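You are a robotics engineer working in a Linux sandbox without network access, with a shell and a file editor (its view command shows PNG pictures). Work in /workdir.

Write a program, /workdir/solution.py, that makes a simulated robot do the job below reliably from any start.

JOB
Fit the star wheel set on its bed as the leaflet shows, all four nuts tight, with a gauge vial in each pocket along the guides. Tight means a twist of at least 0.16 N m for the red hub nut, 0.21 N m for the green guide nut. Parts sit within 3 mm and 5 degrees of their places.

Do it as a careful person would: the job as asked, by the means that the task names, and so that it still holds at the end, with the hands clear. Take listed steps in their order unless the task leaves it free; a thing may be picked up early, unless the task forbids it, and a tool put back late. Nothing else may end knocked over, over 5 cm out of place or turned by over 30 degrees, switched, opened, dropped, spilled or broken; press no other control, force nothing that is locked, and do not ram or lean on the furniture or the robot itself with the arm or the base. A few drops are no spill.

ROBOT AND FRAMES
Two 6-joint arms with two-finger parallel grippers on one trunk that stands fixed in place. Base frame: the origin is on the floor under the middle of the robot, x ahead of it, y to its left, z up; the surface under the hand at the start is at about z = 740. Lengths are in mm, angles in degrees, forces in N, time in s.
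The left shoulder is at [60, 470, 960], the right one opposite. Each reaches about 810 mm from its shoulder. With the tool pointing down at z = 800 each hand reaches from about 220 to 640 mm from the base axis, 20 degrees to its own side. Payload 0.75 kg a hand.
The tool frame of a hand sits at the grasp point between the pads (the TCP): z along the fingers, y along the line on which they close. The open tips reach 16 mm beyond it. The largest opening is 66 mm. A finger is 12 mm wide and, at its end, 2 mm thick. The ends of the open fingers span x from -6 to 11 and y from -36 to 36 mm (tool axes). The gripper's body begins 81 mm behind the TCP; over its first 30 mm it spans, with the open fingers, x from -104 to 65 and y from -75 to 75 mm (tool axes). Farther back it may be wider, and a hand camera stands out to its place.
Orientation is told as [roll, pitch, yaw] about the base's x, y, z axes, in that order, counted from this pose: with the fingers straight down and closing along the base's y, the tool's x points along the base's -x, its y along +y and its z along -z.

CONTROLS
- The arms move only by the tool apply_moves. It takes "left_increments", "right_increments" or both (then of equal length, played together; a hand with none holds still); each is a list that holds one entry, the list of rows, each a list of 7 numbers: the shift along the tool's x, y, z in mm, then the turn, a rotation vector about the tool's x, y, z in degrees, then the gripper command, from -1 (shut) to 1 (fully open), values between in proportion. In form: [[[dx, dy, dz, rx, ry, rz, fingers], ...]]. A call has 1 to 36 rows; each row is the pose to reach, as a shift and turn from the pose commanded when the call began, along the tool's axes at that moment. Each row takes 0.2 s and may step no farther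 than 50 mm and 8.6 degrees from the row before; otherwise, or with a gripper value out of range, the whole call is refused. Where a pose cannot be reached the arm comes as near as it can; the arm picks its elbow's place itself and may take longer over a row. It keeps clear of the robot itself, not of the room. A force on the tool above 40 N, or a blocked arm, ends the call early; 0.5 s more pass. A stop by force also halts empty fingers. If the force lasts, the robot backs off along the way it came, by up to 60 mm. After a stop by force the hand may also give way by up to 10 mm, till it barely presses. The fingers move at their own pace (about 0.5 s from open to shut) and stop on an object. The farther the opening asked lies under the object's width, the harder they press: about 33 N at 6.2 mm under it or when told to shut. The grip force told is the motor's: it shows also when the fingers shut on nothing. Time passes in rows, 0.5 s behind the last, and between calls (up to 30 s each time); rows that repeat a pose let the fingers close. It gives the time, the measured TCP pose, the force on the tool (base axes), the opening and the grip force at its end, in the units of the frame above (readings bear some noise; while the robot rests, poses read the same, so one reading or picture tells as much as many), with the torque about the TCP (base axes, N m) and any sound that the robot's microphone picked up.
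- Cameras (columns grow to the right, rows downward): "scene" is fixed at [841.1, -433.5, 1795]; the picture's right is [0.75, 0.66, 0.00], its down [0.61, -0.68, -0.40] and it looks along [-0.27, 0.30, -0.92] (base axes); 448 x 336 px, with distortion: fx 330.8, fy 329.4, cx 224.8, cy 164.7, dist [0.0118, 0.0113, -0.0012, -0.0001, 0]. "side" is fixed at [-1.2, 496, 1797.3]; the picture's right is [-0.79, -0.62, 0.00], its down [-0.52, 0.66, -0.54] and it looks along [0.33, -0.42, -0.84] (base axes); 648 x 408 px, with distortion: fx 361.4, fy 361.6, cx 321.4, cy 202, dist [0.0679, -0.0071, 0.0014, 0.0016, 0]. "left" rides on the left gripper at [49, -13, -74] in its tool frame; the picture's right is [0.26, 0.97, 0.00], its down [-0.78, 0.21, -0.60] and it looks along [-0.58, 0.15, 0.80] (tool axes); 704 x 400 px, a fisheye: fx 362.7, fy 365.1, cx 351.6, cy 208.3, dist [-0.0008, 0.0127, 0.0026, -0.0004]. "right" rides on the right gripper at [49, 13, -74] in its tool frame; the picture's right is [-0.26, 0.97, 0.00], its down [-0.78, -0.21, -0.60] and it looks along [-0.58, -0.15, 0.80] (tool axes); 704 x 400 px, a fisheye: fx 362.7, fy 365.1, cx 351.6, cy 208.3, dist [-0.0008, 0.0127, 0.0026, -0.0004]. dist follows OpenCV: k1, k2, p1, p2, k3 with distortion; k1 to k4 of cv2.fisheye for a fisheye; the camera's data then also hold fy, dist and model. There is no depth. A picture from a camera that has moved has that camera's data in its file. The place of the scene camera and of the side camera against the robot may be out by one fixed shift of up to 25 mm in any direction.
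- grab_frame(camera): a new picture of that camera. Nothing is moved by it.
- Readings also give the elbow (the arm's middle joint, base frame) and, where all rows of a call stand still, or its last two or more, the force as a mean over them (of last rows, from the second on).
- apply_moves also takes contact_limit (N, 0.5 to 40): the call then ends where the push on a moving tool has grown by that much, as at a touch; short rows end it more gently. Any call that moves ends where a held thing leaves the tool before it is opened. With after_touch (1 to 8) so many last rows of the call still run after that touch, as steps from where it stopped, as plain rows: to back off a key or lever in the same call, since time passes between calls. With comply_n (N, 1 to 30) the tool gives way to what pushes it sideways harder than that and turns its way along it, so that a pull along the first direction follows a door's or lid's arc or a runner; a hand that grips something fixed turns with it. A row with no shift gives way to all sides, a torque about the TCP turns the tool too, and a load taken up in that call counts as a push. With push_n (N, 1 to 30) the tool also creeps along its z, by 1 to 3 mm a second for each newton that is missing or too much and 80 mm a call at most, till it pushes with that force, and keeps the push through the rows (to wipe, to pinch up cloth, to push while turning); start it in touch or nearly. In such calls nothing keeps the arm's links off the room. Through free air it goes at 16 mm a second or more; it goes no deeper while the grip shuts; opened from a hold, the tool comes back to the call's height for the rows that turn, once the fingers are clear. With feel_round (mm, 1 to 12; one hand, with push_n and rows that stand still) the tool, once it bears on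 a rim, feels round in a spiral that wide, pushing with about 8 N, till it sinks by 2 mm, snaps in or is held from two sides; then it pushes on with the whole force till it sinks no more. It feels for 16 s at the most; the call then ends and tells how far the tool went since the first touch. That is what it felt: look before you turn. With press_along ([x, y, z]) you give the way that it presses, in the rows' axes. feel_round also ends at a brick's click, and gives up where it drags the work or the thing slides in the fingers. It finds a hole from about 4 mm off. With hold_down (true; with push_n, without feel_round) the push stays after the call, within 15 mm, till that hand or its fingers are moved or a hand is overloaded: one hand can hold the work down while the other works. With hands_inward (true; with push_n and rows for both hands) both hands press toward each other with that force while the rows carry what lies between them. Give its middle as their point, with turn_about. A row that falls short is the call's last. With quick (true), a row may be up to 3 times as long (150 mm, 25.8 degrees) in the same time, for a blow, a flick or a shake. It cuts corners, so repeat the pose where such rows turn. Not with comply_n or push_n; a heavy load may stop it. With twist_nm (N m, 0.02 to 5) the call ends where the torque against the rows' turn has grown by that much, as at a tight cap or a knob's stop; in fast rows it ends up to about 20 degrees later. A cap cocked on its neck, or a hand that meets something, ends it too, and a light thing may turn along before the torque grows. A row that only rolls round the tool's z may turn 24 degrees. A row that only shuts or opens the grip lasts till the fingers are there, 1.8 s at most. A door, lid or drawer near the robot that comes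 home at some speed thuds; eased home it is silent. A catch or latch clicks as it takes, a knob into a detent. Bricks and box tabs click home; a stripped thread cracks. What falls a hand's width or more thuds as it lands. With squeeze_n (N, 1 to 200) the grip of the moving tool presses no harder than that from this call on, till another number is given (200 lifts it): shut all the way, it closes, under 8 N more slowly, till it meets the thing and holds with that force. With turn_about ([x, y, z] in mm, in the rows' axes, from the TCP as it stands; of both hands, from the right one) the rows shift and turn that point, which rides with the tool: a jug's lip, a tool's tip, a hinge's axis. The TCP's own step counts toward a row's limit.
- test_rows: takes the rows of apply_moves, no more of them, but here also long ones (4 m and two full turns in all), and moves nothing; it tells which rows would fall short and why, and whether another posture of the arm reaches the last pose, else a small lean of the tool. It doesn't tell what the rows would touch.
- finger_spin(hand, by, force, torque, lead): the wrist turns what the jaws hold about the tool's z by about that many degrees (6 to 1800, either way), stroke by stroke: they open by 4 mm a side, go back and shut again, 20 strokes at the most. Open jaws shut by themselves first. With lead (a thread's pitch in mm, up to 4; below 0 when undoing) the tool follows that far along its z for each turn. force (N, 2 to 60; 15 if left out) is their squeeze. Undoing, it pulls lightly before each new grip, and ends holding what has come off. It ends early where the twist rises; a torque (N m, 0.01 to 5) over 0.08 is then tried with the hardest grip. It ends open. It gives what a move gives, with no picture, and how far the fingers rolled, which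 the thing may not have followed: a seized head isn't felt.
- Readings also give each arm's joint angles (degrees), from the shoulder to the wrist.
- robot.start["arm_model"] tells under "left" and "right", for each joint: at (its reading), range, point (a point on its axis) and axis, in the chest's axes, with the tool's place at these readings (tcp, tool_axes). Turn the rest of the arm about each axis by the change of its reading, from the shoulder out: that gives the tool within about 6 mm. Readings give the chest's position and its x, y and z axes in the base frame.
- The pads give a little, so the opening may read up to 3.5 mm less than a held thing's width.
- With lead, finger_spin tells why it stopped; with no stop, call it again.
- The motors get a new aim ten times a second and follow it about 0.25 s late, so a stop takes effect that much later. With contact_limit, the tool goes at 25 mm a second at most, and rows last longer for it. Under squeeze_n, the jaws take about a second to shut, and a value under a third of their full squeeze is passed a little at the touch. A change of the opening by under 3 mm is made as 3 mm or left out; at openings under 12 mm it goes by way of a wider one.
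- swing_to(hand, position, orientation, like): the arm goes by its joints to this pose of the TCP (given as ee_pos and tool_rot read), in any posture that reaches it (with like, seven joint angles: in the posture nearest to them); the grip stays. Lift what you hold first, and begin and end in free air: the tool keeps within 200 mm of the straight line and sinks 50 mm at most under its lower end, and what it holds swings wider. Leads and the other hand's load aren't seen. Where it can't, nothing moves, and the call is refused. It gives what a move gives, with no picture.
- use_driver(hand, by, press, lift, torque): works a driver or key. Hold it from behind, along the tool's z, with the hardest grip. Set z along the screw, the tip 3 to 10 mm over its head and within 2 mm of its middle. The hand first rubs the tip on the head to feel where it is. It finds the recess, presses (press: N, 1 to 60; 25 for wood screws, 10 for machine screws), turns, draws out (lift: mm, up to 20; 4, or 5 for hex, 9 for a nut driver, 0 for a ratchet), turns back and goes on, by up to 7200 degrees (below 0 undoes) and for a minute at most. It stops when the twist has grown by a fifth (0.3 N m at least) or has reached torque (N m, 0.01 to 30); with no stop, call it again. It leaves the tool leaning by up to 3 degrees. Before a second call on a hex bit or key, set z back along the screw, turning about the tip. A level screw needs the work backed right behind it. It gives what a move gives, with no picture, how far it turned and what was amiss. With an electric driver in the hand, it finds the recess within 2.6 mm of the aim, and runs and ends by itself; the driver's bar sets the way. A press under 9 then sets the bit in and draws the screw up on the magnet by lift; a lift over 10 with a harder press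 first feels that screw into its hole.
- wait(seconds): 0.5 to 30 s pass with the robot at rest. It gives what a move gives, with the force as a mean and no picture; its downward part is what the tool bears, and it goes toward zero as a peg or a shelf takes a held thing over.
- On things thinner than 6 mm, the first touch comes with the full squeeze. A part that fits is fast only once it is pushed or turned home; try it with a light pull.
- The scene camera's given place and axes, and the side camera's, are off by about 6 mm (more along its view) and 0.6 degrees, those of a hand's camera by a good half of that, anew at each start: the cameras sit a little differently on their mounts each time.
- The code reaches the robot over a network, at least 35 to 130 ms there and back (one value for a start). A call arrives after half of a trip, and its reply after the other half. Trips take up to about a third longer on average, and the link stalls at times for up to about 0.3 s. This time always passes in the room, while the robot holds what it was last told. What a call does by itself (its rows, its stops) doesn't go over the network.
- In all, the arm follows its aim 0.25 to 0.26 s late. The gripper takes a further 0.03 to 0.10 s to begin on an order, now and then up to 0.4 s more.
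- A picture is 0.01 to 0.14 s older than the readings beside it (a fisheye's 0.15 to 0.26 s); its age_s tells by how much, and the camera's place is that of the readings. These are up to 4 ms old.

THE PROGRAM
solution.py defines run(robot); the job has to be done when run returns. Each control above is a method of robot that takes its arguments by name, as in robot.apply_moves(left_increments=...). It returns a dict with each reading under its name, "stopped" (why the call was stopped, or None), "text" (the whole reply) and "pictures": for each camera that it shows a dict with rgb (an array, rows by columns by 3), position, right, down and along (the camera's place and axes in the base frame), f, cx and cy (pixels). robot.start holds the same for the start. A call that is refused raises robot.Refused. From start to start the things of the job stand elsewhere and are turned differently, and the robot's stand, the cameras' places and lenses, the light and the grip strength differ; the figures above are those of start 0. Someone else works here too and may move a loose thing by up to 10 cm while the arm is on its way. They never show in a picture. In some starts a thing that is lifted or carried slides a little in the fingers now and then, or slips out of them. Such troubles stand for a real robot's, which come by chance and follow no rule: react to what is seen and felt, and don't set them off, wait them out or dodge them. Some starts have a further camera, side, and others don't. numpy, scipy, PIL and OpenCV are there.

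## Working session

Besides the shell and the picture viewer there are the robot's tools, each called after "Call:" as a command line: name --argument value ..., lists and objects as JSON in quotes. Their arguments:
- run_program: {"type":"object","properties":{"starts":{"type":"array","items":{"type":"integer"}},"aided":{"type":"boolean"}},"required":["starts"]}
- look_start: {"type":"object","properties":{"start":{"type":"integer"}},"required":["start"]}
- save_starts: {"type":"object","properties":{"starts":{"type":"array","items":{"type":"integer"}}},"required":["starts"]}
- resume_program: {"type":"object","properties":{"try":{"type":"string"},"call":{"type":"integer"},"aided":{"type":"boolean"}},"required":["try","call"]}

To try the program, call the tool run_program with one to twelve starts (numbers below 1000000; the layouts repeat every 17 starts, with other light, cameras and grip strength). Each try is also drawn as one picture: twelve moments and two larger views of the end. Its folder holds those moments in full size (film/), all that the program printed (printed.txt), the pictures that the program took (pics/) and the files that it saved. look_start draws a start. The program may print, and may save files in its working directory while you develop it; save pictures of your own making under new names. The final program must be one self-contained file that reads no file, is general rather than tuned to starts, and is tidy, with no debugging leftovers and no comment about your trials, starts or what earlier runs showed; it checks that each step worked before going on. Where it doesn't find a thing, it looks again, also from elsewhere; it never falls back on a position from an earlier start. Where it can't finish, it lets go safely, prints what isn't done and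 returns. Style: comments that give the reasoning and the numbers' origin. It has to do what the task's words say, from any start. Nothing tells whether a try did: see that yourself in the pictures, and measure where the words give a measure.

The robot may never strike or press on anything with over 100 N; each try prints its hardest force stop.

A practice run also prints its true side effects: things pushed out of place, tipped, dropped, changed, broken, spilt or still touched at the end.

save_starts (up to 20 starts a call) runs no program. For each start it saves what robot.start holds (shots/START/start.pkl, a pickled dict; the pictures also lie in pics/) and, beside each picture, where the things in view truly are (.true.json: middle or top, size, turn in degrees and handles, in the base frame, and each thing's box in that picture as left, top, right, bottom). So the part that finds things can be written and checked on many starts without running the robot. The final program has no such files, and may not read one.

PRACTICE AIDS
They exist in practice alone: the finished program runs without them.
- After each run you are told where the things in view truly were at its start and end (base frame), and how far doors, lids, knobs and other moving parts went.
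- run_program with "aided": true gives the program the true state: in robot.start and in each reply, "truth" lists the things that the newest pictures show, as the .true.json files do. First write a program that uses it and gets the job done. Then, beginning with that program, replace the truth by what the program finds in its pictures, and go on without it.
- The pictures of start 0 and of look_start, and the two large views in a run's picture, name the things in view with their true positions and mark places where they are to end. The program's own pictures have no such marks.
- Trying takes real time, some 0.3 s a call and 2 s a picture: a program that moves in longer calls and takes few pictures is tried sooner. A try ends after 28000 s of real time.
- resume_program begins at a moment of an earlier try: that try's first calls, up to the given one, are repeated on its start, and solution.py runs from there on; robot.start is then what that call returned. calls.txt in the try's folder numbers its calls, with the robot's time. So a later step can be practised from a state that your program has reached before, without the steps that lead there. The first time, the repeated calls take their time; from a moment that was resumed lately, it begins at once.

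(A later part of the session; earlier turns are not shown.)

```bash
cd /workdir; cat src/40_parts.py src/45_kinematics.py src/50_belief.py src/70_world.py
```

```text
# ---------------------------------------------------------------------------------------------
# The set and the hand.  All sizes are measured on them in pictures of the hand cameras.
# ---------------------------------------------------------------------------------------------

TABLE = 740.0
WALLS = 640.0  # they stand this far to the left and to the right of the robot's middle
# The bed's frame lies on the plate under the shaft, x toward the middle post.
PLATE, PLATE_ENDS = 12.0, (-80.2, 114.6)  # its thickness, and from where to where it goes along x
POSTS = [88 * heading(angle) for angle in (0, 90, -90)]
POST_TOP, SHAFT_TOP = 60.0, 72.0
BED = Shape(Solid(box(*PLATE_ENDS, -120, 120), [(1, 0.6 - PLATE), (1, -0.6)]),
            Solid(box(-1, 1, -1, 1), [(7, 0), (7, 47.6), (4.3, 55)]),
            lathe([(3.5, 55), (3.5, SHAFT_TOP)]),
            *(lathe(profile, at=post[:2]) for post in POSTS
              for profile in ([(10, 0), (10, 12)], [(4, 12), (4, 42.3)], [(3.5, 42.3), (3.5, POST_TOP)])))


def wheel_shape():
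    """A disc of radius 64 with eight pockets of radius 16 on radius 58, a boss and a square hole."""
    lip = math.degrees(math.acos((64 ** 2 + 58 ** 2 - 16 ** 2) / (2 * 64 * 58)))
    mouth = math.degrees(math.acos((16 ** 2 + 58 ** 2 - 64 ** 2) / (2 * 16 * 58)))
    outline = []
    for angle in np.arange(22.5, 360, 45):
        outline += [arc(64, angle - 45 + lip, angle - lip, count=4)[:-1],
                    arc(16, angle + 180 + mouth, angle + 180 - mouth, 58 * heading(angle)[:2], 15)[:-1]]
    square = [box(-7.4, 7.4, -7.4, 7.4)]
    return Shape(Solid(np.vstack(outline), [(1, 0), (1, 10)], square), Solid(arc(22), [(1, 10), (1, 22)], square))


def nut_shape(radius, bevel):
    """A knob with six lobes, the first along x, on a round foot; its top is bevelled from a height."""
    outline = arc(1, count=72) * (1 + 0.07 * np.cos(np.arange(72) * np.pi / 6))[:, None]
    return Shape(lathe([(10.6, 0), (10.6, 8.1)]), lathe([(6.9, 26), (6.9, 26.2)]),
                 Solid(outline, [(radius - 1.4, 8.1), (radius, 9.8), (radius, bevel), (radius - 1.8, 26)]))


WHEEL = wheel_shape()
GUIDE = Shape(Solid(np.vstack([arc(100, -99, 99, count=60), arc(74, 99, -99, count=60)]), [(1, 0), (1, 10)],
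                    [arc(4.5, middle=post[:2], count=24) for post in POSTS]))
COLLAR = Shape(lathe([(21, 0), (21, 12)], bore=10.7))
SPACER = Shape(lathe([(9.5, 0), (10, 1), (10, 11), (9.5, 12)], bore=4.5))
RED_NUT, GREEN_NUT = nut_shape(20.2, 24.2), nut_shape(13.7, 22.6)
VIAL = Shape(lathe([(14, 0), (15, 1.5), (15, 42), (13.6, 48.7), (8.4, 52.7), (8.4, 58.5)]), lathe([(9.8, 58.5), (9.8, 62)]))

# Cuts through a finger from its root to its tip: z, then x from and to, then y from and to,
# counted outward from half the opening.
FINGER = np.array([(-81, -29, 14, 9, 24), (-67, -29, 26.5, 7.8, 22.7), (-60, -27, 30, 7.1, 22.6), (-53, -25, 29.5, 6.5, 22.4),
                   (-46, -22.6, 25, 5.8, 22.4), (-38, -19.9, 19.8, 5.1, 22.4), (15.3, -1.7, 8.3, 0.25, 2)])
# The corners of the gripper's body, as the task gives them, and of the wrist behind it.
HAND_CORNERS = np.vstack([level(box(-104, 65, -75, 75), -81), level(box(-104, 65, -75, 75), -130), level(box(-45, 45, -45, 45), -245)])


def finger_rings(opening, side):
    return np.array([level(box(x0, x1, *sorted(side * (opening / 2 + np.array([y0, y1])))), z) for z, x0, x1, y0, y1 in FINGER])


class Fingers:
    """The fingers as a shape: the outlines of their wedges, and what they hide."""

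    def __init__(self, opening):
        edges = np.vstack([wall(finger_rings(opening, side)[-2:], 0.5) for side in (-1, 1)])
        self.opening, self.edges, self.sharp = opening, edges[edges[:, 2] > -30], False

    contours = Shape.contours

    def hides(self, eye, points):
        x, y, z = np.linspace(points, eye, 80).T
        x0, x1, y0, y1 = (np.interp(z, FINGER[:, 0], column) for column in FINGER.T[1:])
        aside = np.abs(y) - self.opening / 2
        # A held part sinks into the pads by up to a millimetre.
        return ((z < FINGER[-1, 0]) & (x > x0 + 0.3) & (x < x1 - 0.3) & (aside > y0 + 1) & (aside < y1 - 0.3)).any(1)


def finger_mask(view, tool, opening):
    """The pixels that the fingers cover, the tool's pose being given in the camera."""
    mask = np.zeros(view.blind.shape, np.uint8)
    for side in (-1, 1):
        rings = finger_rings(opening, side)
        rings = np.concatenate([rings[:-2], np.linspace(rings[-2], rings[-1], 8)])
        for pair in zip(rings, rings[1:]):
            rim = np.linspace(pair, np.roll(pair, 1, 1), 5).reshape(-1, 3)
            cv2.fillConvexPoly(mask, cv2.convexHull(np.round(view.pixels(moved(tool, rim))).astype(np.int32)), 1)
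    return cv2.dilate(mask, cv2.getStructuringElement(cv2.MORPH_ELLIPSE, (7, 7))) > 0


# ---------------------------------------------------------------------------------------------
# An arm's links, from robot.start["arm_model"].  Its six angles are those of the waist, the
# shoulder, the elbow, the forearm's roll, the wrist's bend and the wrist's roll.
# ---------------------------------------------------------------------------------------------

UPPER_ARM = np.array([59.55, 0.0, 300.0])
FOREARM, HAND = 300.0, 199.74
LOWEST, HIGHEST = np.array([-175, -104, 2, -175, -105, -175.0]), np.array([175, 70, 178, 175, 126, 175.0])
# As read.  Stretched out, the arm sags beyond the command; with the elbow under 23 degrees the shoulder sticks.
NEAREST, FARTHEST = LOWEST + (0, 0, 21, 0, 0, 0), HIGHEST + (0, 0.35, 0, 0, 0, 0)


def links(angles):
    """The joints' points and axes, and the tool's pose, all from the shoulder."""
    waist = about(2, angles[0])
    elbow = waist @ about(1, angles[1]) @ UPPER_ARM
    forearm = waist @ about(1, angles[1] + angles[2] - 90)
    wrist = elbow + FOREARM * forearm[:, 0]
    rolled = forearm @ about(0, angles[3])
    hand = rolled @ about(1, angles[4]) @ about(0, angles[5])
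    return (np.array([0 * Z, 0 * Z, elbow, wrist, wrist, wrist]),
            np.array([Z, waist[:, 1], waist[:, 1], forearm[:, 0], rolled[:, 1], hand[:, 0]]),
            pose(wrist + HAND * hand[:, 0], hand @ about(1, 90)))


def rates(angles, point):
    """How a point on the tool shifts and turns for a degree of each joint (6 x 6)."""
    points, axes, _ = links(angles)
    return np.c_[np.radians(np.cross(axes, point - points)), axes].T


def angles_for(tools, roll=0.0):
    """The angles that put the tool at each pose, elbow up; not numbers where it is too far.

    Of the wrist's two ways there, it is the one whose forearm is rolled nearer to roll.
    """
    wrist = tools[..., :3, 3] - HAND * tools[..., :3, 2]
    span, upper = np.linalg.norm(wrist, axis=-1), length(UPPER_ARM)
    span = np.where((span > 150) & (span < upper + FOREARM), span, np.nan)
    crank = math.atan2(UPPER_ARM[0], UPPER_ARM[2])
    lift = np.arccos((span ** 2 + upper ** 2 - FOREARM ** 2) / (2 * upper * span)) + np.arcsin(wrist[..., 2] / span)
    bend = np.arccos((span ** 2 - upper ** 2 - FOREARM ** 2) / (2 * upper * FOREARM))
    waist, dip = np.arctan2(wrist[..., 1], wrist[..., 0]), bend - lift
    ahead = np.stack([np.cos(waist) * np.cos(dip), np.sin(waist) * np.cos(dip), -np.sin(dip)], -1)
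    aside = np.stack([-np.sin(waist), np.cos(waist), 0 * waist], -1)
    rest = np.stack([ahead, aside, np.cross(ahead, aside)], -2) @ tools[..., :3, :3] @ about(1, -90)
    side = np.where(rest[..., 1, 0] * np.sin(np.radians(roll)) >= rest[..., 2, 0] * np.cos(np.radians(roll)), 1, -1)
    return np.degrees(np.stack([waist, np.pi / 2 - crank - lift, bend + crank,
                                np.arctan2(side * rest[..., 1, 0], -side * rest[..., 2, 0]),
                                side * np.arccos(np.clip(rest[..., 0, 0], -1, 1)),
                                np.arctan2(side * rest[..., 0, 1], side * rest[..., 0, 2])], -1))


def tool_axes(azimuth, lean):
    """The fingers point along azimuth, lean away from straight down, and close level."""
    return about(2, azimuth) @ about(1, -lean) @ TOOL_DOWN


def azimuth_of(tool):
    return wrap(bearing(tool[:3, 1]) - 90)


def tool_for(point, target, azimuth, lean):
    """The pose that puts a point of the tool on a target."""
    return pose(target, tool_axes(azimuth, lean)) @ pose(np.negative(point))


# ---------------------------------------------------------------------------------------------
# What is believed: a tree of frames (arms, cameras, bed, parts) under one Kalman filter.  The
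# joints read some degrees off, so every sighting corrects the arm as well as the thing seen.
# ---------------------------------------------------------------------------------------------

class Belief:
    # No sighting is better than the shapes are known: mm, then degrees.
    FLOOR = np.array([0.1, 0.1, 0.1, 0.05, 0.05, 0.05])

    def __init__(self):
        self.frames = []
        self.cover = np.zeros((0, 0))  # the covariance of all frames' errors, six numbers each

    def enrol(self, frame):
        self.frames.append(frame)
        self.cover = np.pad(self.cover, (0, 6))
        return slice(len(self.cover) - 6, len(self.cover))

    def slopes(self, camera, thing):
        """How each error of the belief shows in the thing's pose as the camera sees it."""
        slopes, place = np.zeros((6, len(self.cover))), thing.pose()
        for frame, sign in ((thing, 1), (camera, -1)):
            while frame:
                slopes[:, frame.slot] += sign * frame.effect(place)
                frame = frame.parent
        return slopes

    def root(self, slopes, depth):
        """The root of a sighting's covariance; the sighting itself may be off by the shift depth."""
        return np.linalg.cholesky(slopes @ self.cover @ slopes.T + np.diag(self.FLOOR ** 2) + np.pad(np.outer(depth, depth), (0, 3)))

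    def adopt(self, found, slopes, root):
        gain = np.linalg.solve(root, slopes @ self.cover).T
        self.cover = self.cover - gain @ (np.eye(6) - np.linalg.inv(found.information)) @ gain.T
        change = gain @ found.state
        for frame in self.frames:
            frame.correct(change[frame.slot])


class Frame:
    """A pose on a parent frame (None: the room), unsure by sigma along and about its own axes."""

    def __init__(self, belief, parent, local, sigma):
        self.belief, self.slot = belief, belief.enrol(self)
        self.parent, self.local = parent, local
        self.doubt(sigma, kept=0)

    def pose(self):
        return self.parent.pose() @ self.local if self.parent else self.local

    def put(self, parent, place):
        """Hangs the frame on another parent, without any doubt; place is its pose in the room."""
        self.parent, self.local = parent, inverse(parent.pose()) @ place if parent else place
        self.doubt(np.zeros(6), kept=0)

    def doubt(self, sigma, kept=1.0, pivot=np.eye(4)):
        """Keeps this share of the frame's error so far, and adds one about a pose on the frame."""
        cover, root = self.belief.cover, leverage(pivot) * sigma
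        cover[self.slot] *= kept
        cover[:, self.slot] *= kept
        cover[self.slot, self.slot] += root @ root.T

    def effect(self, place):
        """How this frame's error shifts and turns a pose that rides on it, in that pose's axes."""
        return leverage(inverse(place) @ self.pose())

    def correct(self, error):
        self.local = self.local @ nudge(error)


class Joints(Frame):
    """An arm's links.  Their error is the six amounts by which the joints read too little."""

    def __init__(self, belief, base, sigma):
        self.read, self.offsets = np.zeros(6), np.zeros(6)
        super().__init__(belief, base, None, sigma)

    def pose(self, read=None):
        return self.parent.pose() @ links((self.read if read is None else read) + self.offsets)[2]

    def effect(self, place):
        place = inverse(self.parent.pose()) @ place
        return np.kron(np.eye(2), place[:3, :3].T) @ rates(self.read + self.offsets, place[:3, 3])

    def correct(self, error):
        self.offsets = self.offsets + error


# ---------------------------------------------------------------------------------------------
# The things on the table, and keeping track of them.
# ---------------------------------------------------------------------------------------------

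# period: the turn after which a part looks the same (0: round).  The fingers take it where it is
# width wide, with their pads at the height grip and their tips no lower than floor.
Kind = namedtuple("Kind", "name shape count height radius period width grip floor")
KINDS = {kind.name: kind for kind in (
    Kind("bed", BED, 1, SHAFT_TOP, 166, 360, 0, 0, 0),
    Kind("guide", GUIDE, 2, 10, 100, 360, 26, 0, 1.8),
    Kind("wheel", WHEEL, 2, 22, 64, 90, 44, 0, 12.3),
    Kind("vial", VIAL, 4, 62, 15, 0, 19.6, 58, 52.5),
    Kind("red nut", RED_NUT, 1, 26, 21.5, 60, 37, 18, 0),
    Kind("green nut", GREEN_NUT, 3, 26, 14.7, 60, 25, 20, 0),
    Kind("spacer", SPACER, 3, 12, 10, 0, 20, 10.5, 2.3),
    Kind("collar", COLLAR, 1, 12, 21, 0, 42, 0, 2.3))}


def unsure(kind, sigma):
    """A round part's turn about its axis can't be seen, and so isn't doubted."""
    return np.array(sigma) * [1, 1, 1, 1, 1, 1 if kind.period else 0.01]


class Thing(Frame):
    def __init__(self, belief, kind):
        super().__init__(belief, None, pose(), np.zeros(6))
        self.kind, self.shape = kind, kind.shape
        self.seat = None  # until it is fitted
        self.source = None  # the tool's pose when it took this part from the table
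        self.share = 0.0  # the most of its contour that has lain on edges since then

    def middle(self):
        return moved(self.pose(), self.shape.edges[:, :3].mean(0))

    def is_upset(self):
        return tilt_of(self.pose()) > 30

    def stir(self, sigma):
        """Adds a doubt along and about the room's axes."""
        self.doubt(sigma if self.is_upset() else unsure(self.kind, sigma), pivot=pose(axes=self.pose()[:3, :3].T))


class World:
    def __init__(self, robot):
        self.robot, self.belief = robot, Belief()
        self.arms = [Arm(robot, self.belief, side) for side in ("left", "right")]
        self.things = []  # those whose place is known
        self.missing = [Thing(self.belief, kind) for kind in KINDS.values() for _ in range(kind.count)]
        self.bed = self.missing[0]
        self.area = None  # the outline of where the set was found: there is table for sure

    def enter(self, thing, parent, place, sigma):
        thing.put(parent, place)
        thing.stir(sigma)
        if thing in self.missing:
            self.missing.remove(thing)
            self.things.append(thing)

    def lose(self, thing):
        """The thing keeps its last place, for the search to begin at."""
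        thing.put(None, thing.pose())
        thing.seat = None
        if thing in self.things:
            self.things.remove(thing)
            self.missing.append(thing)

    def nearest_arm(self, point):
        return min(self.arms, key=lambda arm: length(arm.shoulder[:2, 3] - point[:2]))

    def stack(self):
        return [self.bed] + [thing for thing in self.things if thing.seat]

    def loose(self):
        return [thing for thing in self.things if thing.parent is None and thing is not self.bed]

    def clutter(self, but=None):
        return Clutter([thing for thing in self.things if thing is not but])

    def mark_area(self):
        points = np.vstack([moved(thing.pose(), thing.shape.edges[:, :3]) for thing in self.things])
        self.area = cv2.convexHull(points[:, :2].astype(np.float32))

    def on_table(self, points):
        return all(cv2.pointPolygonTest(self.area, point, False) >= 0 for point in points[:, :2].tolist())

    def spots(self, spacing):
        (x0, y0), (x1, y1) = self.area[:, 0].min(0), self.area[:, 0].max(0)
        return [(x, y) for x in np.arange(x0 + 20, x1, spacing) for y in np.arange(y0 + 20, y1, spacing)]

    def match(self, arm, view, thing, shape=None):
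        """Fits a thing where it is believed to be.  Gives the fit, and the slopes and root to adopt it by."""
        back = inverse(arm.camera.pose())
        blockers = [(other.shape, back @ other.pose()) for other in self.things if other is not thing and shape is None]
        for hand in self.arms:
            if length((hand.tool.pose() - thing.pose())[:3, 3]) < (45 if hand is arm else 150) or thing is hand.held:
                # Outlines right beside the fingers are wanted: they tell how deep a part sits in them.
                view = view.whole if hand is arm else view
                blockers.append((Fingers(hand.opening), back @ hand.tool.pose()))
        # Blur and glare move an outline by some 0.6 pixels, so a small thing's size tells its distance badly.
        sight = inverse(back @ thing.pose())[:3, 3]
        depth = 0 * Z if shape else sight * 0.6 * length(sight) / (view.focal[0] * thing.kind.radius)
        slopes = self.belief.slopes(arm.camera, thing)
        root = self.belief.root(slopes, depth)
        return fit(view, shape or thing.shape, back @ thing.pose(), root, blockers), slopes, root

    def observe(self, arm, view, thing, least=0.5, changes=(np.eye(4),), shape=None):
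        """Corrects the belief by what a picture shows of a thing, which may have undergone one of some changes.

        Gives the share of its contour that lies on edges: 0 if under least, None if it is out of view.
        """
        start, best, share = thing.local, None, None
        for change in changes:
            thing.local = start @ change
            found, *terms = self.match(arm, view, thing, shape)
            if found:
                share = share or 0.0
                # 22 is what six standard normal numbers' squares exceed once in a thousand times.
                if found.support.mean() > max(least, share) and found.state @ found.state < 22:
                    best, share = (thing.local, found, *terms), found.support.mean()
        thing.local = best[0] if best else start
        if best:
            self.belief.adopt(*best[1:])
        return share

    def observe_anew(self, arm, view, thing, least, usual, changes, sigma, pivot=np.eye(4)):
        """Tries some changes only if less than the usual share fits, and takes one only if it does clearly better."""
        share = self.observe(arm, view, thing, least)
        if share is None or share > usual:
            return share
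        cover = self.belief.cover.copy()
        thing.doubt(sigma, pivot=pivot)
        better = self.observe(arm, view, thing, max(0.5, least, share + 0.08), changes)
        if not better:
            self.belief.cover = cover
        return better or share

    def observe_turned(self, arm, view, thing, least=0.5):
        """Tries the turns that are easily mistaken: a nut's lobes, a wheel's hole and a guide's ends show little."""
        if thing.kind.name == "guide":
            changes = [upright(0, 0, 0, yaw) for yaw in range(-60, 61, 12)]
            return self.observe_anew(arm, view, thing, least, 0.78, changes, (1, 1, 0, 0, 0, 4))
        yaws = {60: (0, 20, -20), 90: (0, 45)}.get(thing.kind.period, (0,))
        thing.doubt((0, 0, 0, 0, 0, 8 * (thing.kind.period == 60)))
        return self.observe(arm, view, thing, least, [upright(0, 0, 0, yaw) for yaw in yaws])

    def find_fingers(self, arm, view):
        """Sets the camera's mount right by the fingertips in a picture."""
        return self.observe(arm, view, arm.tool, 0.8, shape=Fingers(arm.opening))
```

```bash
cd /workdir; cat src/75_room.py src/91_survey.py; cat tools/build.py
```

```text
# ---------------------------------------------------------------------------------------------
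# Whether an arm has the reach, and its hand the room, for a pose.
# ---------------------------------------------------------------------------------------------

def strain(read, leeway=0.0):
    """What speaks against these joint readings: about 1 is awkward, infinite is out of reach.

    With leeway the shoulder may fall short by that angle, which costs 2 mm of reach a degree.
    """
    waist, shoulder, elbow, forearm, bend, roll = np.moveaxis(read, -1, 0)
    out = UPPER_ARM[0] * np.cos(np.radians(shoulder)) + UPPER_ARM[2] * np.sin(np.radians(shoulder)) + FOREARM * np.sin(np.radians(shoulder + elbow))
    # The arm is straight at an elbow of 11 degrees and the wrist at a bend of 0: neither steers
    # well there.  Nearer than 230 mm to the waist's axis the hand comes close to the arm's foot,
    # and with the waist turned by 77 degrees the arm meets the trunk.
    possible = ((shoulder < FARTHEST[1] + leeway) & (elbow > 19) & (np.abs(bend) > 4) & (bend > -98) & (bend < 118)
                & (np.abs(forearm) < 160) & (np.abs(roll) < 160) & (out > 230) & (np.abs(waist) < 72))
    cost = (np.clip((shoulder - 62) / 6, 0, None) ** 2 + np.clip((30 - elbow) / 12, 0, None) ** 2
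            + np.clip((20 - np.abs(bend)) / 12, 0, None) ** 2 + np.clip((np.abs(waist) - 62) / 8, 0, None) ** 2
            + (forearm / 110) ** 2 + (roll / 150) ** 2)
    return np.where(possible, cost, np.inf)


def crust(low, high, spacing):
    """Points on the faces of a box."""
    lines = [np.linspace(a, b, math.ceil((b - a) / spacing) + 1) for a, b in zip(low, high)]
    points = np.stack(np.meshgrid(*lines), -1).reshape(-1, 3)
    return points[((points == low) | (points == high)).any(1)]


def hand_cloud(arm, opening):
    """Points on the hand, in the tool's frame, and how far each is to keep from other things."""
    fingers = []
    for side in (-1, 1):
        rings = finger_rings(opening, side)
        for first, last in zip(rings, rings[1:]):
            for ring in np.linspace(last, first, math.ceil((last[0, 2] - first[0, 2]) / 4), endpoint=False):
                fingers += [np.linspace(a, b, math.ceil(length(b - a) / 4), endpoint=False) for a, b in zip(ring, np.roll(ring, 1, 0))]
    fingers = np.vstack(fingers)
    camera = moved(arm.camera.local, crust((-8, -8, -15), (8, 8, 0), 4))
    body = np.vstack([crust((-35, -75, -115), (32, 75, -81), 8), crust((-104, -25, -130), (-35, 25, -81), 12),
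                      crust((-33, -35, -230), (33, 35, -115), 12)])
    # The tips are steered by sight to a millimetre; the rest is known less well.
    return (np.vstack([fingers, camera, body]),
            np.r_[np.interp(fingers[:, 2], (-60, 5), (2.5, 0.8)), np.full(len(camera), 2.5), np.full(len(body), 4.0)])


class Clutter:
    """What stands in the way: the table, the things given, and the leaflet behind the bed."""

    FAR = 30.0  # greater distances are of no interest

    def __init__(self, things):
        self.things = [(thing.kind, inverse(thing.pose())) for thing in things]

    def distance(self, points, more=(), table=True):
        """How far each point is from the nearest obstacle; more holds further kinds and poses."""
        distance = points[:, 2] - TABLE if table else np.full(len(points), self.FAR)
        for kind, back in self.things + [(kind, inverse(place)) for kind, place in more]:
            local = moved(back, points)
            if kind.name == "bed":
                x, y, z = (points - inverse(back)[:3, 3]).T
                distance = np.minimum(distance, np.max([175 - x, np.abs(y) - 235, z - 330], 0))
            near = (local[:, 2] < kind.height + self.FAR) & (np.hypot(local[:, 0], local[:, 1]) < kind.radius + self.FAR)
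            if near.any():
                distance[near] = np.minimum(distance[near], kind.shape.distance(local[near]))
        return distance

    def crowding(self, cloud, tools, more=()):
        """What speaks against the hand at these poses: 0 with room to spare, infinite without."""
        points, margins = cloud
        room = np.inf
        for tool in tools:
            placed = moved(tool, points)
            low = placed[:, 2] < TABLE + 105  # the tallest thing is the red nut on the shaft
            if low.any():
                room = min(room, (self.distance(placed[low], more) / margins[low]).min())
            if room < 1:
                return np.inf
        return 1.5 * max(0.0, 2.5 - room) ** 2


# ---------------------------------------------------------------------------------------------
# Finding the things.  The fixed cameras show a spacer 6 pixels wide and are often behind an arm,
# so the hands' cameras are used.
# ---------------------------------------------------------------------------------------------

class Overhead:
    """A picture laid flat on the table, where each kind's footprint can be searched for."""

    CELL, REACH = 2.0, 480.0
    # A kind's range of hues, or whether it is lighter (1) or darker (-1) than the grey table;
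    # and the heights at which it shows that over its whole footprint.
    LOOKS = {"bed": (1, (-1,)), "wheel": (1, (9,)), "collar": (-1, (1, 11)), "guide": ((195, 245), (1, 9)),
             "vial": ((14, 39), (3, 42)), "red nut": ((-20, 12), (11, 22)), "green nut": ((100, 165), (11, 22)),
             "spacer": ((41, 75), (1, 11))}

    def __init__(self, view, camera):
        self.view, self.camera = view, camera
        line = np.arange(-400, 400, self.CELL)
        self.cells = np.stack(np.meshgrid(line, line), -1) + camera[:2, 3]
        pixels, seen = self.plane(TABLE)
        # Dividing by the table's colour takes out the camera's cast and the light's.
        balanced = view.smooth / np.median(view.at(view.smooth, pixels[seen]), 0)
        self.hue, self.saturation, self.value = cv2.split(cv2.cvtColor(balanced, cv2.COLOR_RGB2HSV))

    def plane(self, z):
        """The pixel of each cell at this height, and whether the picture shows it."""
        points = moved(inverse(self.camera), np.dstack([self.cells, np.full(self.cells.shape[:2], z)]))
        pixels = self.view.pixels(points).astype(np.float32)
        return pixels, self.view.open_at(pixels) & (np.linalg.norm(points, axis=-1) < self.REACH) & (points[..., 2] > 0)

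    def paint(self, kind):
        """How much each pixel looks like a kind."""
        colour = self.LOOKS[kind.name][0]
        if colour in (1, -1):
            return colour * np.log(self.value + 0.05)
        return ((self.saturation > 0.35) & ((self.hue - colour[0]) % 360 < colour[1] - colour[0])).astype(np.float32)

    def blobs(self, kind):
        """Points along the rays of sight through the patches of a kind's colour."""
        mask = cv2.morphologyEx((self.paint(kind) * ~self.view.blind).astype(np.uint8), cv2.MORPH_CLOSE, np.ones((3, 3)))
        _, _, sizes, middles = cv2.connectedComponentsWithStats(mask)
        # At the camera's reach a spacer covers 140 pixels.
        return [moved(self.camera, np.outer(np.arange(60, self.REACH), self.view.rays(middle)))
                for size, middle in zip(sizes[1:, cv2.CC_STAT_AREA], middles[1:]) if size > 140]

    def places(self, kind, z):
        """Where things of a kind seem to stand on the level z, the likeliest first."""
        heights = self.LOOKS[kind.name][1]
        planes, paint = [self.plane(z + height) for height in heights], self.paint(kind)
        flat = np.min([cv2.remap(paint, pixels, None, cv2.INTER_LINEAR) for pixels, _ in planes], 0)
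        seen = cv2.erode(np.all([seen for _, seen in planes], 0).astype(np.uint8), np.ones((5, 5)))
        # Only the slopes' directions count, so that a faint whole outline beats a strong piece of one.
        slopes = np.gradient(cv2.GaussianBlur(flat, (0, 0), 1)) * seen
        slopes /= np.hypot(*slopes) + 0.015
        half = math.ceil(kind.radius / self.CELL) + 4
        line = np.arange(-half, half + 1) * self.CELL
        grid = np.stack(np.meshgrid(line, line, heights[-1]), -1)[:, :, 0]
        # Turned by half a step, the rim moves by one cell and a half.
        yaws = np.arange(0, kind.period or 1, math.degrees(3 * self.CELL / kind.radius))
        scores = []
        for yaw in yaws:
            inside = np.clip(0.5 - kind.shape.distance(grid @ about(2, yaw)) / (2 * self.CELL), 0, 1)
            wanted = np.array(np.gradient(inside))
            scores.append(sum(cv2.filter2D(slope, -1, kernel) for slope, kernel in zip(slopes, wanted)) / np.hypot(*wanted).sum())
        best, turns = np.max(scores, 0), np.argmax(scores, 0)
        peaks = np.argwhere((best > 0.3) & (best == cv2.dilate(best, np.ones((11, 11)))))
        return [upright(*self.cells[i, j], z, yaws[turns[i, j]]) for i, j in sorted(peaks, key=lambda at: -best[tuple(at)])]


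def shown(arm, view, thing):
    """The share of a thing that is in the picture and clear of the fingers."""
    return view.open_at(view.pixels(moved(inverse(arm.camera.pose()) @ thing.pose(), thing.shape.edges[::9, :3]))).mean()


class Survey:
    # Each round's lines of sight: their azimuths for the left arm, and the distances along them
    # from the shoulder.  The second round looks between the lines of the first.
    ROUNDS = (((-48, (620, 490)), (-66, (500, 390)), (-42, (330,)), (-12, (310, 440, 570))),
              ((-30, (660, 540, 410, 290)), (-58, (300, 440, 570)), (2, (600, 470, 340))))

    def __init__(self, handling):
        self.handling, self.world = handling, handling.world
        self.given_up = set()

    def calibrate(self, arm):
        """Looks at the bed from several postures, which tells by how much the joints read off."""
        bed, seen = self.world.bed, 0
        for distance, lean, swivel in ((300, 0, 0), (170, 35, 0), (150, 40, -25), (150, 30, 25), (120, 45, 0)):
            with reported():
                self.handling.face(arm, moved(bed.pose(), (-15, 0, 10)), distance, lean, swivel)
                seen += bool(self.world.observe(arm, arm.look(), bed, 0.45))
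        return seen >= 3

    def find_bed(self):
        world, bed = self.world, self.world.bed
        for x, y in ((600, 0), (500, 0), (550, 200), (550, -200)):
            for arm in world.arms:
                self.handling.face(arm, np.array([x, y, TABLE]), 300, 0)
                view = arm.look()
                places = Overhead(view, arm.camera.pose()).places(bed.kind, TABLE + PLATE)[:6]
                if places:
                    # The plate alone fits either way round, with half of the contour; with the posts it is 0.7.
                    places += [place @ upright(sum(PLATE_ENDS), 0, 0, 180) for place in places]
                    world.enter(bed, None, places[0], (20, 20, 0.5, 0.05, 0.05, 5))
                    if (world.observe(arm, view, bed, 0.6, [inverse(places[0]) @ place for place in places])
                            and all(self.calibrate(each) for each in world.arms)):
                        return
                    world.lose(bed)
        raise Trouble("the bed is not found")

    def has_room(self, thing, place):
        """Whether a thing could have this place without being inside another."""
        return (self.world.clutter(thing).distance(moved(place, thing.shape.edges[::9, :3]), table=False) < 0).mean() < 0.1

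    def may_tumble(self, part):
        """All parts stand at first; later one may have slipped from the fingers."""
        return self.world.area is not None and part.kind.name in ("vial", "red nut", "green nut", "spacer")

    def guesses_on(self, ray, kind):
        """Poses and their doubts for a small part that lies on a ray of sight in whatever way."""
        room = self.world.clutter().distance(ray)
        room = room[:np.argmax(room < 0)]
        # The red nut also comes to rest on the rim of its foot and its lobes.
        tilts = {"red nut": (46, 90, 180), "green nut": (90, 180)}.get(kind.name, (90,))
        stands = [about(2, yaw) for yaw in range(0, kind.period or 1, 20)]
        stands += [on_side(yaw, tilt) for tilt in tilts for yaw in range(0, 60 if tilt == 180 else 360, 20)]
        for axes in stands:
            depth = -((kind.shape.edges[:, :3] - kind.height / 2 * Z) @ axes[2]).min()
            middle = ray[np.flatnonzero(room > depth - 0.5).max(initial=0)]
            yield pose(middle, axes) @ pose(-kind.height / 2 * Z), (4, 4, 2, 1, 1, 8)

    def guesses_at(self, place, part):
        """Poses and their doubts for a part that seems to stand at a place on the table."""
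        yield place, (6, 6, 0.4, 0.05, 0.05, 3)
        if self.world.area is not None and not self.may_tumble(part):
            # A flat part may have dropped on to something else, with one side or as a whole.
            edges = part.shape.edges[:, :3]
            middle = moved(place, edges.mean(0))
            for tilt, towards in product((4, 9, 14), range(0, 360, 45)):
                tipped = pose(middle, turn(tilt * heading(towards))) @ pose(-middle) @ place
                yield shifted(tipped, (TABLE - moved(tipped, edges)[:, 2].min()) * Z), (6, 6, 2, 2.5, 2.5, 3)
            yield shifted(place, 11 * Z), (6, 6, 1, 0.5, 0.5, 3)

    def try_guesses(self, arm, view, part, guesses):
        """Enters a part by the guess that fits best, and keeps it only if the picture bears that out."""
        world = self.world

        def share(guess):
            world.enter(part, None, *guess)
            found = self.has_room(part, part.pose()) and world.match(arm, view, part)[0]
            # Standing is likelier than leaning or lying, and that than being upside down.
            return found.support.mean() - np.interp(tilt_of(guess[0]), (0, 1, 90, 180), (0, 0.04, 0.04, 0.08)) if found else 0

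        world.enter(part, None, *max(guesses, key=share))
        # Shadows and the like get up to 0.45 of a contour on to edges, parts 0.7 or more.  But a
        # piece of a contour doesn't tell whether its part stands or lies.
        if not (world.observe_turned(arm, view, part, 0.6) and self.has_room(part, part.pose())
                and (shown(arm, view, part) > 0.9 or not self.may_tumble(part))):
            world.lose(part)

    def spot(self, arm, view):
        """Enters the missing parts that a picture shows."""
        world, overhead = self.world, Overhead(view, arm.camera.pose())
        for kind in KINDS.values():
            def wanted():
                return next((part for part in world.missing if part.kind is kind), None)

            def is_free(place):
                return wanted() and any(self.has_room(wanted(), guess) for guess, _ in self.guesses_at(place, wanted()))

            for ray in overhead.blobs(kind) if wanted() and self.may_tumble(wanted()) else []:
                # Such a ray may pass through a known spacer's bore.
                known = Clutter([thing for thing in world.things if thing.kind is kind])
                if wanted() and known.distance(ray, table=False).min() > 5:
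                    self.try_guesses(arm, view, wanted(), self.guesses_on(ray, kind))
            for place in islice(filter(is_free, overhead.places(kind, TABLE) if wanted() else []), kind.count + 3):
                self.try_guesses(arm, view, wanted(), self.guesses_at(place, wanted()))

    def scan(self, arm, point, distance=230, swivel=0):
        """Looks at a point of the table: checks on the loose parts in view, and finds missing ones."""
        world = self.world
        with reported():
            self.handling.face(arm, np.r_[point[:2], TABLE], distance, 0, swivel)
        view = arm.look()
        world.observe(arm, view, world.bed)
        for thing in sorted(world.loose(), key=lambda thing: length(thing.pose()[:2, 3] - point[:2])):
            part_shown = shown(arm, view, thing)
            if part_shown > 0.5 and length(thing.middle() - arm.camera.pose()[:3, 3]) < 400:
                thing.stir((1.5, 1.5, 0, 0, 0, 1))
                if world.observe_turned(arm, view, thing) == 0 and part_shown > 0.8:
                    world.lose(thing)
        if world.missing:
            self.spot(arm, view)

    def sweep(self, lines):
        for arm in self.world.arms[::-1]:
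            for azimuth, distances in lines:
                for distance in distances:
                    if self.world.missing:
                        self.scan(arm, arm.shoulder[:3, 3] + distance * heading(azimuth * arm.sign))

    def search(self, again=False):
        """Looks for the missing parts: first around where they were last, then all over the table."""
        world = self.world
        if set(world.missing) <= self.given_up and not again:
            return
        for thing in list(world.missing) if world.area is not None else []:
            last = thing.pose()[:3, 3]
            arm = world.nearest_arm(last)
            for ahead, swivel in ((0, 0), (-90, -30), (-90, 30), (60, 0)):
                if thing in world.missing:
                    self.scan(arm, last + ahead * heading(arm.azimuth_to(last)), 230, swivel)
        for lines in self.ROUNDS:
            self.sweep(lines)
        self.given_up = set(world.missing)

    def check_on(self, arm, part):
        """Before the hand goes down among the parts, it sees that they are where they were."""
        self.scan(arm, part.middle() - 30 * heading(arm.azimuth_to(part.middle())), 170 + 0.6 * part.kind.radius)
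        self.search()
import sys,glob
# build.py [dev files...]: src/*.py followed by the given files -> solution.py
open('/workdir/solution.py','w').write(''.join(open(f).read() for f in sorted(glob.glob('/workdir/src/[0-9]*.py'))+sys.argv[1:]))
```

```bash
cd /workdir; for s in 137 138 140 142 143 144 145 146 148 151 152 134 136; do [ -d runs/054_start$s ] && { echo "== $s"; grep TROUBLE runs/054_start$s/out.txt | grep -v "force on the tool" | cut -c1-170; }; done; grep -h -B4 "TROUBLE.*sticks" runs/054_start1{37,38,45}/out.txt | cut -c1-330
```

```text
== 137
TROUBLE 858 the green nut is not where it was
TROUBLE 1494 the vial at 67.5 degrees sticks 5 mm above its seat
TROUBLE 1502 the vial at 67.5 degrees sticks 3 mm above its seat
== 138
TROUBLE 362 the middle spacer does not go on
TROUBLE 472 the left arm has fallen short
TROUBLE 591 the middle spacer does not go on
TROUBLE 832 the upper guide has shifted in the fingers
TROUBLE 1038 the middle green nut does not go on
TROUBLE 1163 the middle green nut does not go on
TROUBLE 1174 the left arm cannot go there: it found no way there; nothing moved
TROUBLE 2111 the vial at 67.5 degrees sticks 4 mm above its seat
TROUBLE 2164 the vial at -67.5 degrees has shifted in the fingers
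TROUBLE 2218 the vial at -67.5 degrees has shifted in the fingers
== 140
== 142
TROUBLE 243 the spacer is not where it was
== 143
TROUBLE 452 no hand gets a guide there
== 144
== 145
TROUBLE 90 the collar is not where it was
TROUBLE 1410 the vial at 67.5 degrees sticks 4 mm above its seat
== 146
TROUBLE 543 the middle green nut has shifted in the fingers
TROUBLE 573 the middle green nut has shifted in the fingers
== 148
== 151
TROUBLE 440 no hand gets a guide there
== 152
== 136
   look 1491 bed 0.89 n231 x1 [0.3 -0.2 -0.1 -0.1 0.1 0.0] | wheel 0.58 n212 x9 [1.2 -1.2 -1.4 0.1 0.0 -0.1] | vial 0.67 n132 x3 [-1.8 -0.8 2.1 0.1 0.0 -0.0] | redN 0.84 n72 x0 | spacer 0.66 n21 x2 [-2.5 -0.7 4.0 -0.0 -0.0 0.0] | vial 0.62 n85 x1 | greenN 0.77 n171 x0 [-1.6 -0.1 0.9 -0.0 0.0 -0.0] | wheel 0.74 n644 x38 | guide 0
  INSPECT [-0.8 0.6 2.6 -0.0 -0.1]
   look 1494 bed 0.89 n232 x2 [0.1 0.3 0.2 -0.0 0.0 0.1] | wheel 0.58 n206 x8 [1.0 -0.9 -1.1 0.0 -0.0 -0.1] | vial 0.67 n136 x2 [-2.2 -0.7 2.5 0.0 0.0 -0.0] | redN 0.80 n68 x0 | spacer 0.73 n18 x1 [-2.0 -0.5 3.4 -0.0 0.0 0.0] | vial 0.68 n83 x1 | greenN 0.78 n171 x0 [-2.1 -0.1 1.2 -0.0 -0.0 -0.0] | wheel 0.69 n643 x41 | guide 0.
  INSPECT [-1.9 1.3 4.6 -0.0 -0.2]
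TROUBLE 1494 the vial at 67.5 degrees sticks 5 mm above its seat
   look 1499 bed 0.88 n238 x3 [-0.3 0.3 0.3 -0.0 0.1 0.0] | wheel 0.59 n203 x4 | vial 0.73 n132 x1 [-2.3 -0.8 2.6 0.0 0.0 -0.0] | redN 0.81 n67 x0 | spacer 0.68 n22 x2 [-2.6 -0.7 4.4 -0.0 0.0 0.0] | vial 0.63 n85 x0 [-1.1 0.2 1.0 -0.0 -0.0 -0.0] | greenN 0.76 n172 x0 [-2.2 -0.1 1.3 -0.0 -0.0 -0.0] | wheel 0.70 n608 x33 | guide 0
  INSPECT [-1.8 1.2 4.2 -0.0 -0.2]
   look 1502 bed 0.90 n223 x2 [-0.0 0.3 0.3 -0.0 0.0 0.1] | wheel 0.60 n211 x5 [0.8 -0.8 -1.0 0.0 -0.0 -0.1] | vial 0.70 n136 x1 [-2.2 -0.6 2.5 0.0 0.0 -0.0] | redN 0.82 n71 x0 | spacer 0.83 n19 x1 [-2.4 -0.6 4.0 -0.0 0.0 0.0] | vial 0.64 n85 x1 [-1.0 0.2 1.0 0.0 0.0 -0.0] | greenN 0.79 n171 x0 [-2.0 -0.1 1.2 -0.0 -0.0 -0.0] | w
  INSPECT [-0.9 0.7 2.6 0.0 -0.1]
TROUBLE 1502 the vial at 67.5 degrees sticks 3 mm above its seat
--
   look 2108 bed 0.87 n268 x1 [0.4 -0.2 -0.2 -0.1 -0.0 0.1] | wheel 0.34 n708 x15 [0.7 -1.8 -1.2 0.2 -0.1 0.0] | redN 0.75 n59 x0 | greenN 0.74 n315 x2 [-0.2 -1.4 2.1 -0.0 0.1 -0.0] | greenN 0.74 n163 x2 [1.2 -1.8 1.1 -0.0 0.0 -0.0] | vial 0.55 n76 x2 | wheel 0.58 n310 x16 [1.0 -0.7 -1.3 -0.0 -0.2 -0.3] | guide 0.65 n358 x2 | vi
  INSPECT [-1.3 0.3 2.2 0.1 -0.1]
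   look 2111 bed 0.86 n254 x4 [0.0 0.0 -0.1 -0.0 0.1 0.1] | wheel 0.35 n736 x15 [0.8 -1.7 -1.4 0.1 -0.1 -0.0] | redN 0.80 n77 x0 | greenN 0.74 n319 x2 [-0.3 -1.6 2.2 0.0 -0.0 0.0] | greenN 0.76 n164 x1 [0.7 -1.3 0.8 -0.0 -0.0 -0.0] | spacer 0.56 n15 x0 [0.2 1.2 0.8 -0.0 0.0 -0.0] | vial 0.58 n81 x1 | wheel 0.55 n249 x9 [0.8 -0.7
  INSPECT [-2.4 0.9 4.2 0.0 -0.2]
TROUBLE 2111 the vial at 67.5 degrees sticks 4 mm above its seat
--
   look 1407 bed 0.87 n262 x0 [0.1 -0.1 0.2 -0.1 0.0 0.1] | wheel 0.60 n671 x74 [1.3 -0.6 -1.4 0.0 -0.2 -0.8] | vial 0.62 n85 x7 [-1.6 -0.3 1.6 0.1 -0.0 0.0] | greenN 0.78 n155 x1 [-0.6 -2.0 1.2 0.0 -0.0 -0.0] | spacer 0.76 n24 x0 | redN 0.65 n65 x1 [-1.4 0.2 1.3 -0.0 0.0 -0.0] | greenN 0.81 n293 x2 [1.3 -0.8 2.4 -0.1 -0.0 -0.0]
  INSPECT [-0.8 1.0 2.5 -0.0 -0.1]
   look 1410 bed 0.88 n255 x3 [-0.2 0.1 -0.3 0.0 0.1 0.0] | wheel 0.53 n715 x62 [0.9 -0.5 -1.7 -0.0 -0.3 -0.5] | vial 0.58 n82 x5 | greenN 0.77 n155 x1 [-0.2 -1.0 0.4 -0.0 -0.0 0.0] | spacer 0.73 n26 x1 [-2.0 -0.5 3.4 0.0 0.0 0.0] | redN 0.71 n70 x1 [-1.0 0.2 0.7 -0.0 -0.0 -0.0] | greenN 0.83 n299 x2 [1.5 -0.9 2.3 0.0 0.0 0.0] |
  INSPECT [-1.9 1.5 4.5 -0.1 -0.2]
TROUBLE 1410 the vial at 67.5 degrees sticks 4 mm above its seat
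```

```bash
cd /workdir; grep -n "BEARINGS" runs/054_start*/out.txt | cut -c1-200; awk '/THREAD.*middle spacer/{p=1} p{print} /SEATED.*middle spacer/{exit}' runs/054_start138/out.txt | grep "THREAD\|>\|TROUBLE\|TAKE\|PUT\|hold err\|SEATED" | grep -v "look" | cut -c1-190
```

```text
runs/054_start136/out.txt:25:BEARINGS t118 17 [615.0 38.6 751.8] 0.4 ['[-1.2 -0.1 0.1 6.0 0.1 0.2]', '[0.9 -0.0 -0.8 -1.6 2.1 4.3]']
runs/054_start137/out.txt:27:BEARINGS t132 17 [618.1 28.4 751.7] -0.4 ['[-1.1 -0.2 -0.2 2.5 -1.6 -4.2]', '[-0.5 -0.2 0.2 0.5 0.0 -1.4]']
runs/054_start138/out.txt:27:BEARINGS t133 17 [610.8 32.3 751.9] 0.2 ['[-0.6 -0.4 -0.0 2.7 1.9 4.0]', '[0.0 -0.5 -0.3 0.5 1.7 2.7]']
runs/054_start140/out.txt:27:BEARINGS t137 17 [616.7 26.3 751.7] -0.1 ['[0.6 -0.3 0.1 -2.3 -0.4 -0.7]', '[0.3 -0.3 0.1 -1.2 -1.2 -2.6]']
runs/054_start142/out.txt:28:BEARINGS t139 17 [617.7 26.1 751.8] -0.5 ['[-1.7 0.0 -0.1 4.0 -1.6 -1.9]', '[0.4 0.2 0.4 -2.7 0.5 -4.4]']
runs/054_start143/out.txt:28:BEARINGS t158 17 [613.4 26.3 751.8] -0.5 ['[-1.1 0.1 -0.3 1.7 -1.3 0.6]', '[-0.7 -0.2 -0.2 0.7 2.8 -0.2]']
runs/054_start144/out.txt:27:BEARINGS t143 17 [611.0 31.4 751.7] 0.1 ['[-0.2 0.1 0.0 1.0 1.4 -0.1]', '[1.0 0.1 0.0 -2.8 1.2 0.3]']
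runs/054_start145/out.txt:27:BEARINGS t132 17 [612.3 37.9 751.3] 0.7 ['[0.2 -0.1 0.1 1.2 1.8 2.0]', '[-0.1 -0.1 0.2 2.8 -0.7 -1.0]']
runs/054_start146/out.txt:27:BEARINGS t133 17 [618.3 32.1 751.8] 0.2 ['[0.2 -0.4 0.2 0.2 -0.2 -0.5]', '[0.8 0.1 -0.2 -1.7 -1.6 -0.6]']
runs/054_start148/out.txt:27:BEARINGS t133 17 [615.5 36.7 751.8] 0.3 ['[-0.7 -0.0 -0.3 3.5 0.8 -0.4]', '[-0.5 -0.3 -0.4 2.5 -0.3 1.3]']
runs/054_start151/out.txt:27:BEARINGS t136 17 [616.3 30.5 751.6] 0.0 ['[-0.6 -0.1 -0.6 2.1 0.9 -0.4]', '[0.9 0.2 0.1 -2.7 -0.2 -1.6]']
runs/054_start152/out.txt:27:BEARINGS t133 17 [614.4 29.2 751.8] 0.1 ['[0.4 -0.2 0.3 -0.9 0.6 3.0]', '[1.1 -0.2 -0.1 -3.3 0.2 3.7]']
THREAD n271 t392 the middle spacer entry 38.0 l T4 g52 (699,32) L56 a-2 h28 c6.9 q[71, 32, -7, 19]
       > rel [0.9 1.4 71.0] tilt [-2.8 0.2] top 71.0 TRUE [0.0 1.0 71.0] 2
       > rel [-2.5 -0.7 40.3] tilt [-3.6 -0.4] top 40.3 TRUE [-4.0 -1.9 40.0] 2
       > rel [4.7 0.7 61.7] tilt [-5.9 0.1] top 61.7 TRUE [3.4 -0.3 61.0] 5
       > rel [-4.0 0.3 47.3] tilt [-4.3 -0.4] top 47.3 TRUE [-5.2 -0.3 47.0] 3
       > rel [6.8 2.0 62.7] tilt [-7.5 0.1] top 62.7 TRUE [5.8 1.4 62.0] 6
       > rel [-6.0 -0.3 46.2] tilt [-3.3 0.0] top 46.2 TRUE [-6.8 -1.5 46.0] 2
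       > rel [8.5 1.7 62.4] tilt [-11.8 -0.7] top 62.4 TRUE [6.4 0.6 62.0] 11
       > rel [-4.3 0.7 48.5] tilt [-4.5 -0.1] top 48.5 TRUE [-5.2 -0.3 48.0] 3
       > rel [7.2 1.8 63.2] tilt [-12.3 -0.4] top 63.2 TRUE [5.0 0.9 62.0] 10
TROUBLE 362 the middle spacer does not go on
TAKE n376 t548 spacer cost 9.1 p2.1 l T0 g54 (353,-23) L54 a6 h0 c0.4 q[44, 106, -19, -26] -> l T4 g54 (699,32) L58 a-1 h28 c6.6 q[70, 35, -7, 15]
  hold err [-0.7 -0.2 -0.5] [-0.2 1.8 -0.3] w 18.7 truth ([354.0, -27.0, 851.0], [845.0, 857.0], 116.0, 0)
THREAD n395 t574 the middle spacer entry 38.0 l T4 g52 (699,32) L56 a1 h28 c6.8 q[71, 33, 2, 18]
       > rel [-0.4 0.7 71.6] tilt [-3.4 -0.1] top 71.6 TRUE [-1.1 -0.9 71.0] 2
       > rel [-2.1 -1.2 46.6] tilt [-3.7 -0.0] top 46.6 TRUE [-2.7 -2.0 46.0] 2
       > rel [4.0 -0.1 59.2] tilt [-5.4 0.3] top 59.2 TRUE [2.5 -1.0 58.0] 4
       > rel [-2.6 -0.6 48.4] tilt [-4.2 -0.2] top 48.4 TRUE [-3.3 -1.2 48.0] 3
       > rel [0.5 0.2 33.3] tilt [-15.6 -0.6] top 33.3 TRUE [-2.5 -0.6 32.0] 13
       > rel [4.2 -0.5 55.2] tilt [-14.5 0.2] top 55.2 TRUE [1.7 -1.5 54.0] 13
       > rel [9.7 0.6 68.6] tilt [-18.2 0.4] top 68.6 TRUE [7.8 0.2 67.0] 17
       > rel [-2.3 -0.4 71.0] tilt [-10.9 0.2] top 71.0 TRUE [-3.3 -1.2 70.0] 9
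       > rel [12.6 1.9 67.5] tilt [-19.8 0.7] top 67.5 TRUE [9.5 1.3 67.0] 18
TROUBLE 472 the left arm has fallen short
TAKE n486 t710 spacer cost 9.7 p2.2 l T0 g54 (354,-26) L54 a-12 h0 c0.5 q[44, 104, 31, -27] -> l T4 g54 (699,32) L58 a2 h28 c7.0 q[70, 36, 5, 15]
  hold err [-0.1 -0.2 -0.9] [-0.3 1.8 0.0] w 19.1 truth ([356.0, -28.0, 851.0], [845.0, 857.0], 124.0, 0)
THREAD n500 t734 the middle spacer entry 38.0 l T4 g52 (699,32) L56 a2 h28 c7.2 q[71, 32, 2, 19]
       > rel [-0.5 -0.0 70.1] tilt [-3.3 -0.1] top 70.1 TRUE [-1.9 -1.5 70.0] 2
       > rel [-2.6 -1.2 47.1] tilt [-3.4 -0.1] top 47.1 TRUE [-3.6 -2.6 46.0] 2
       > rel [4.8 0.7 60.3] tilt [-6.8 0.2] top 60.3 TRUE [3.4 -0.4 60.0] 5
       > rel [-3.7 -0.9 48.3] tilt [-3.9 -0.1] top 48.3 TRUE [-4.1 -1.7 48.0] 2
       > rel [6.4 0.5 60.0] tilt [-8.0 -0.3] top 60.0 TRUE [4.8 -0.7 60.0] 6
       > rel [-5.2 -1.2 48.7] tilt [-3.9 -0.3] top 48.7 TRUE [-6.4 -2.0 49.0] 2
       > rel [6.2 -0.3 60.4] tilt [-9.0 0.0] top 60.4 TRUE [5.3 -1.5 60.0] 7
       > rel [-5.7 -0.4 47.8] tilt [-3.4 0.1] top 47.8 TRUE [-6.9 -1.1 47.0] 2
       > rel [6.9 -0.3 59.0] tilt [-9.1 0.1] top 59.0 TRUE [4.8 -0.7 58.0] 7
TROUBLE 591 the middle spacer does not go on
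TAKE n606 t888 spacer cost 10.1 p2.3 l T0 g54 (355,-28) L54 a-0 h0 c0.7 q[44, 105, -4, -25] -> l T4 g54 (699,32) L58 a2 h33 c7.1 q[69, 36, 4, 15]
  hold err [0.2 -0.2 0.2] [0.2 2.0 -0.3] w 18.4 truth ([357.0, -28.0, 850.0], [844.0, 856.0], 124.0, 0)
THREAD n622 t911 the middle spacer entry 38.0 l T8 g52 (699,32) L60 a-2 h14 c7.4 q[71, 38, -11, 9]
       > rel [-0.0 1.3 70.9] tilt [-7.0 -0.3] top 70.9 TRUE [-0.8 0.4 70.0] 6
       > rel [-2.6 0.5 45.4] tilt [-7.4 -0.4] top 45.4 TRUE [-3.8 -0.5 45.0] 6
       > rel [0.1 0.3 32.2] tilt [-7.6 -0.1] top 32.2 TRUE [-1.0 -1.0 32.0] 6
       > rel [0.9 0.6 21.2] tilt [-8.7 0.1] top 21.2 TRUE [-0.2 -0.4 21.0] 7
       > rel [0.8 0.4 22.4] tilt [-2.6 0.2] top 22.4 TRUE [-0.2 -0.4 22.0] 6
       > rel [0.4 0.6 18.3] tilt [-8.5 -0.9] top 18.3 TRUE [-1.0 -1.0 18.0] 9
       > rel [-0.9 0.5 14.1] tilt [-6.8 -0.6] top 14.1 TRUE [-1.0 -1.0 13.0] 3
  SEATED t972 the middle spacer ([702.0, 30.0, 780.0], [774.0, 786.0], 146.0, 0)
```

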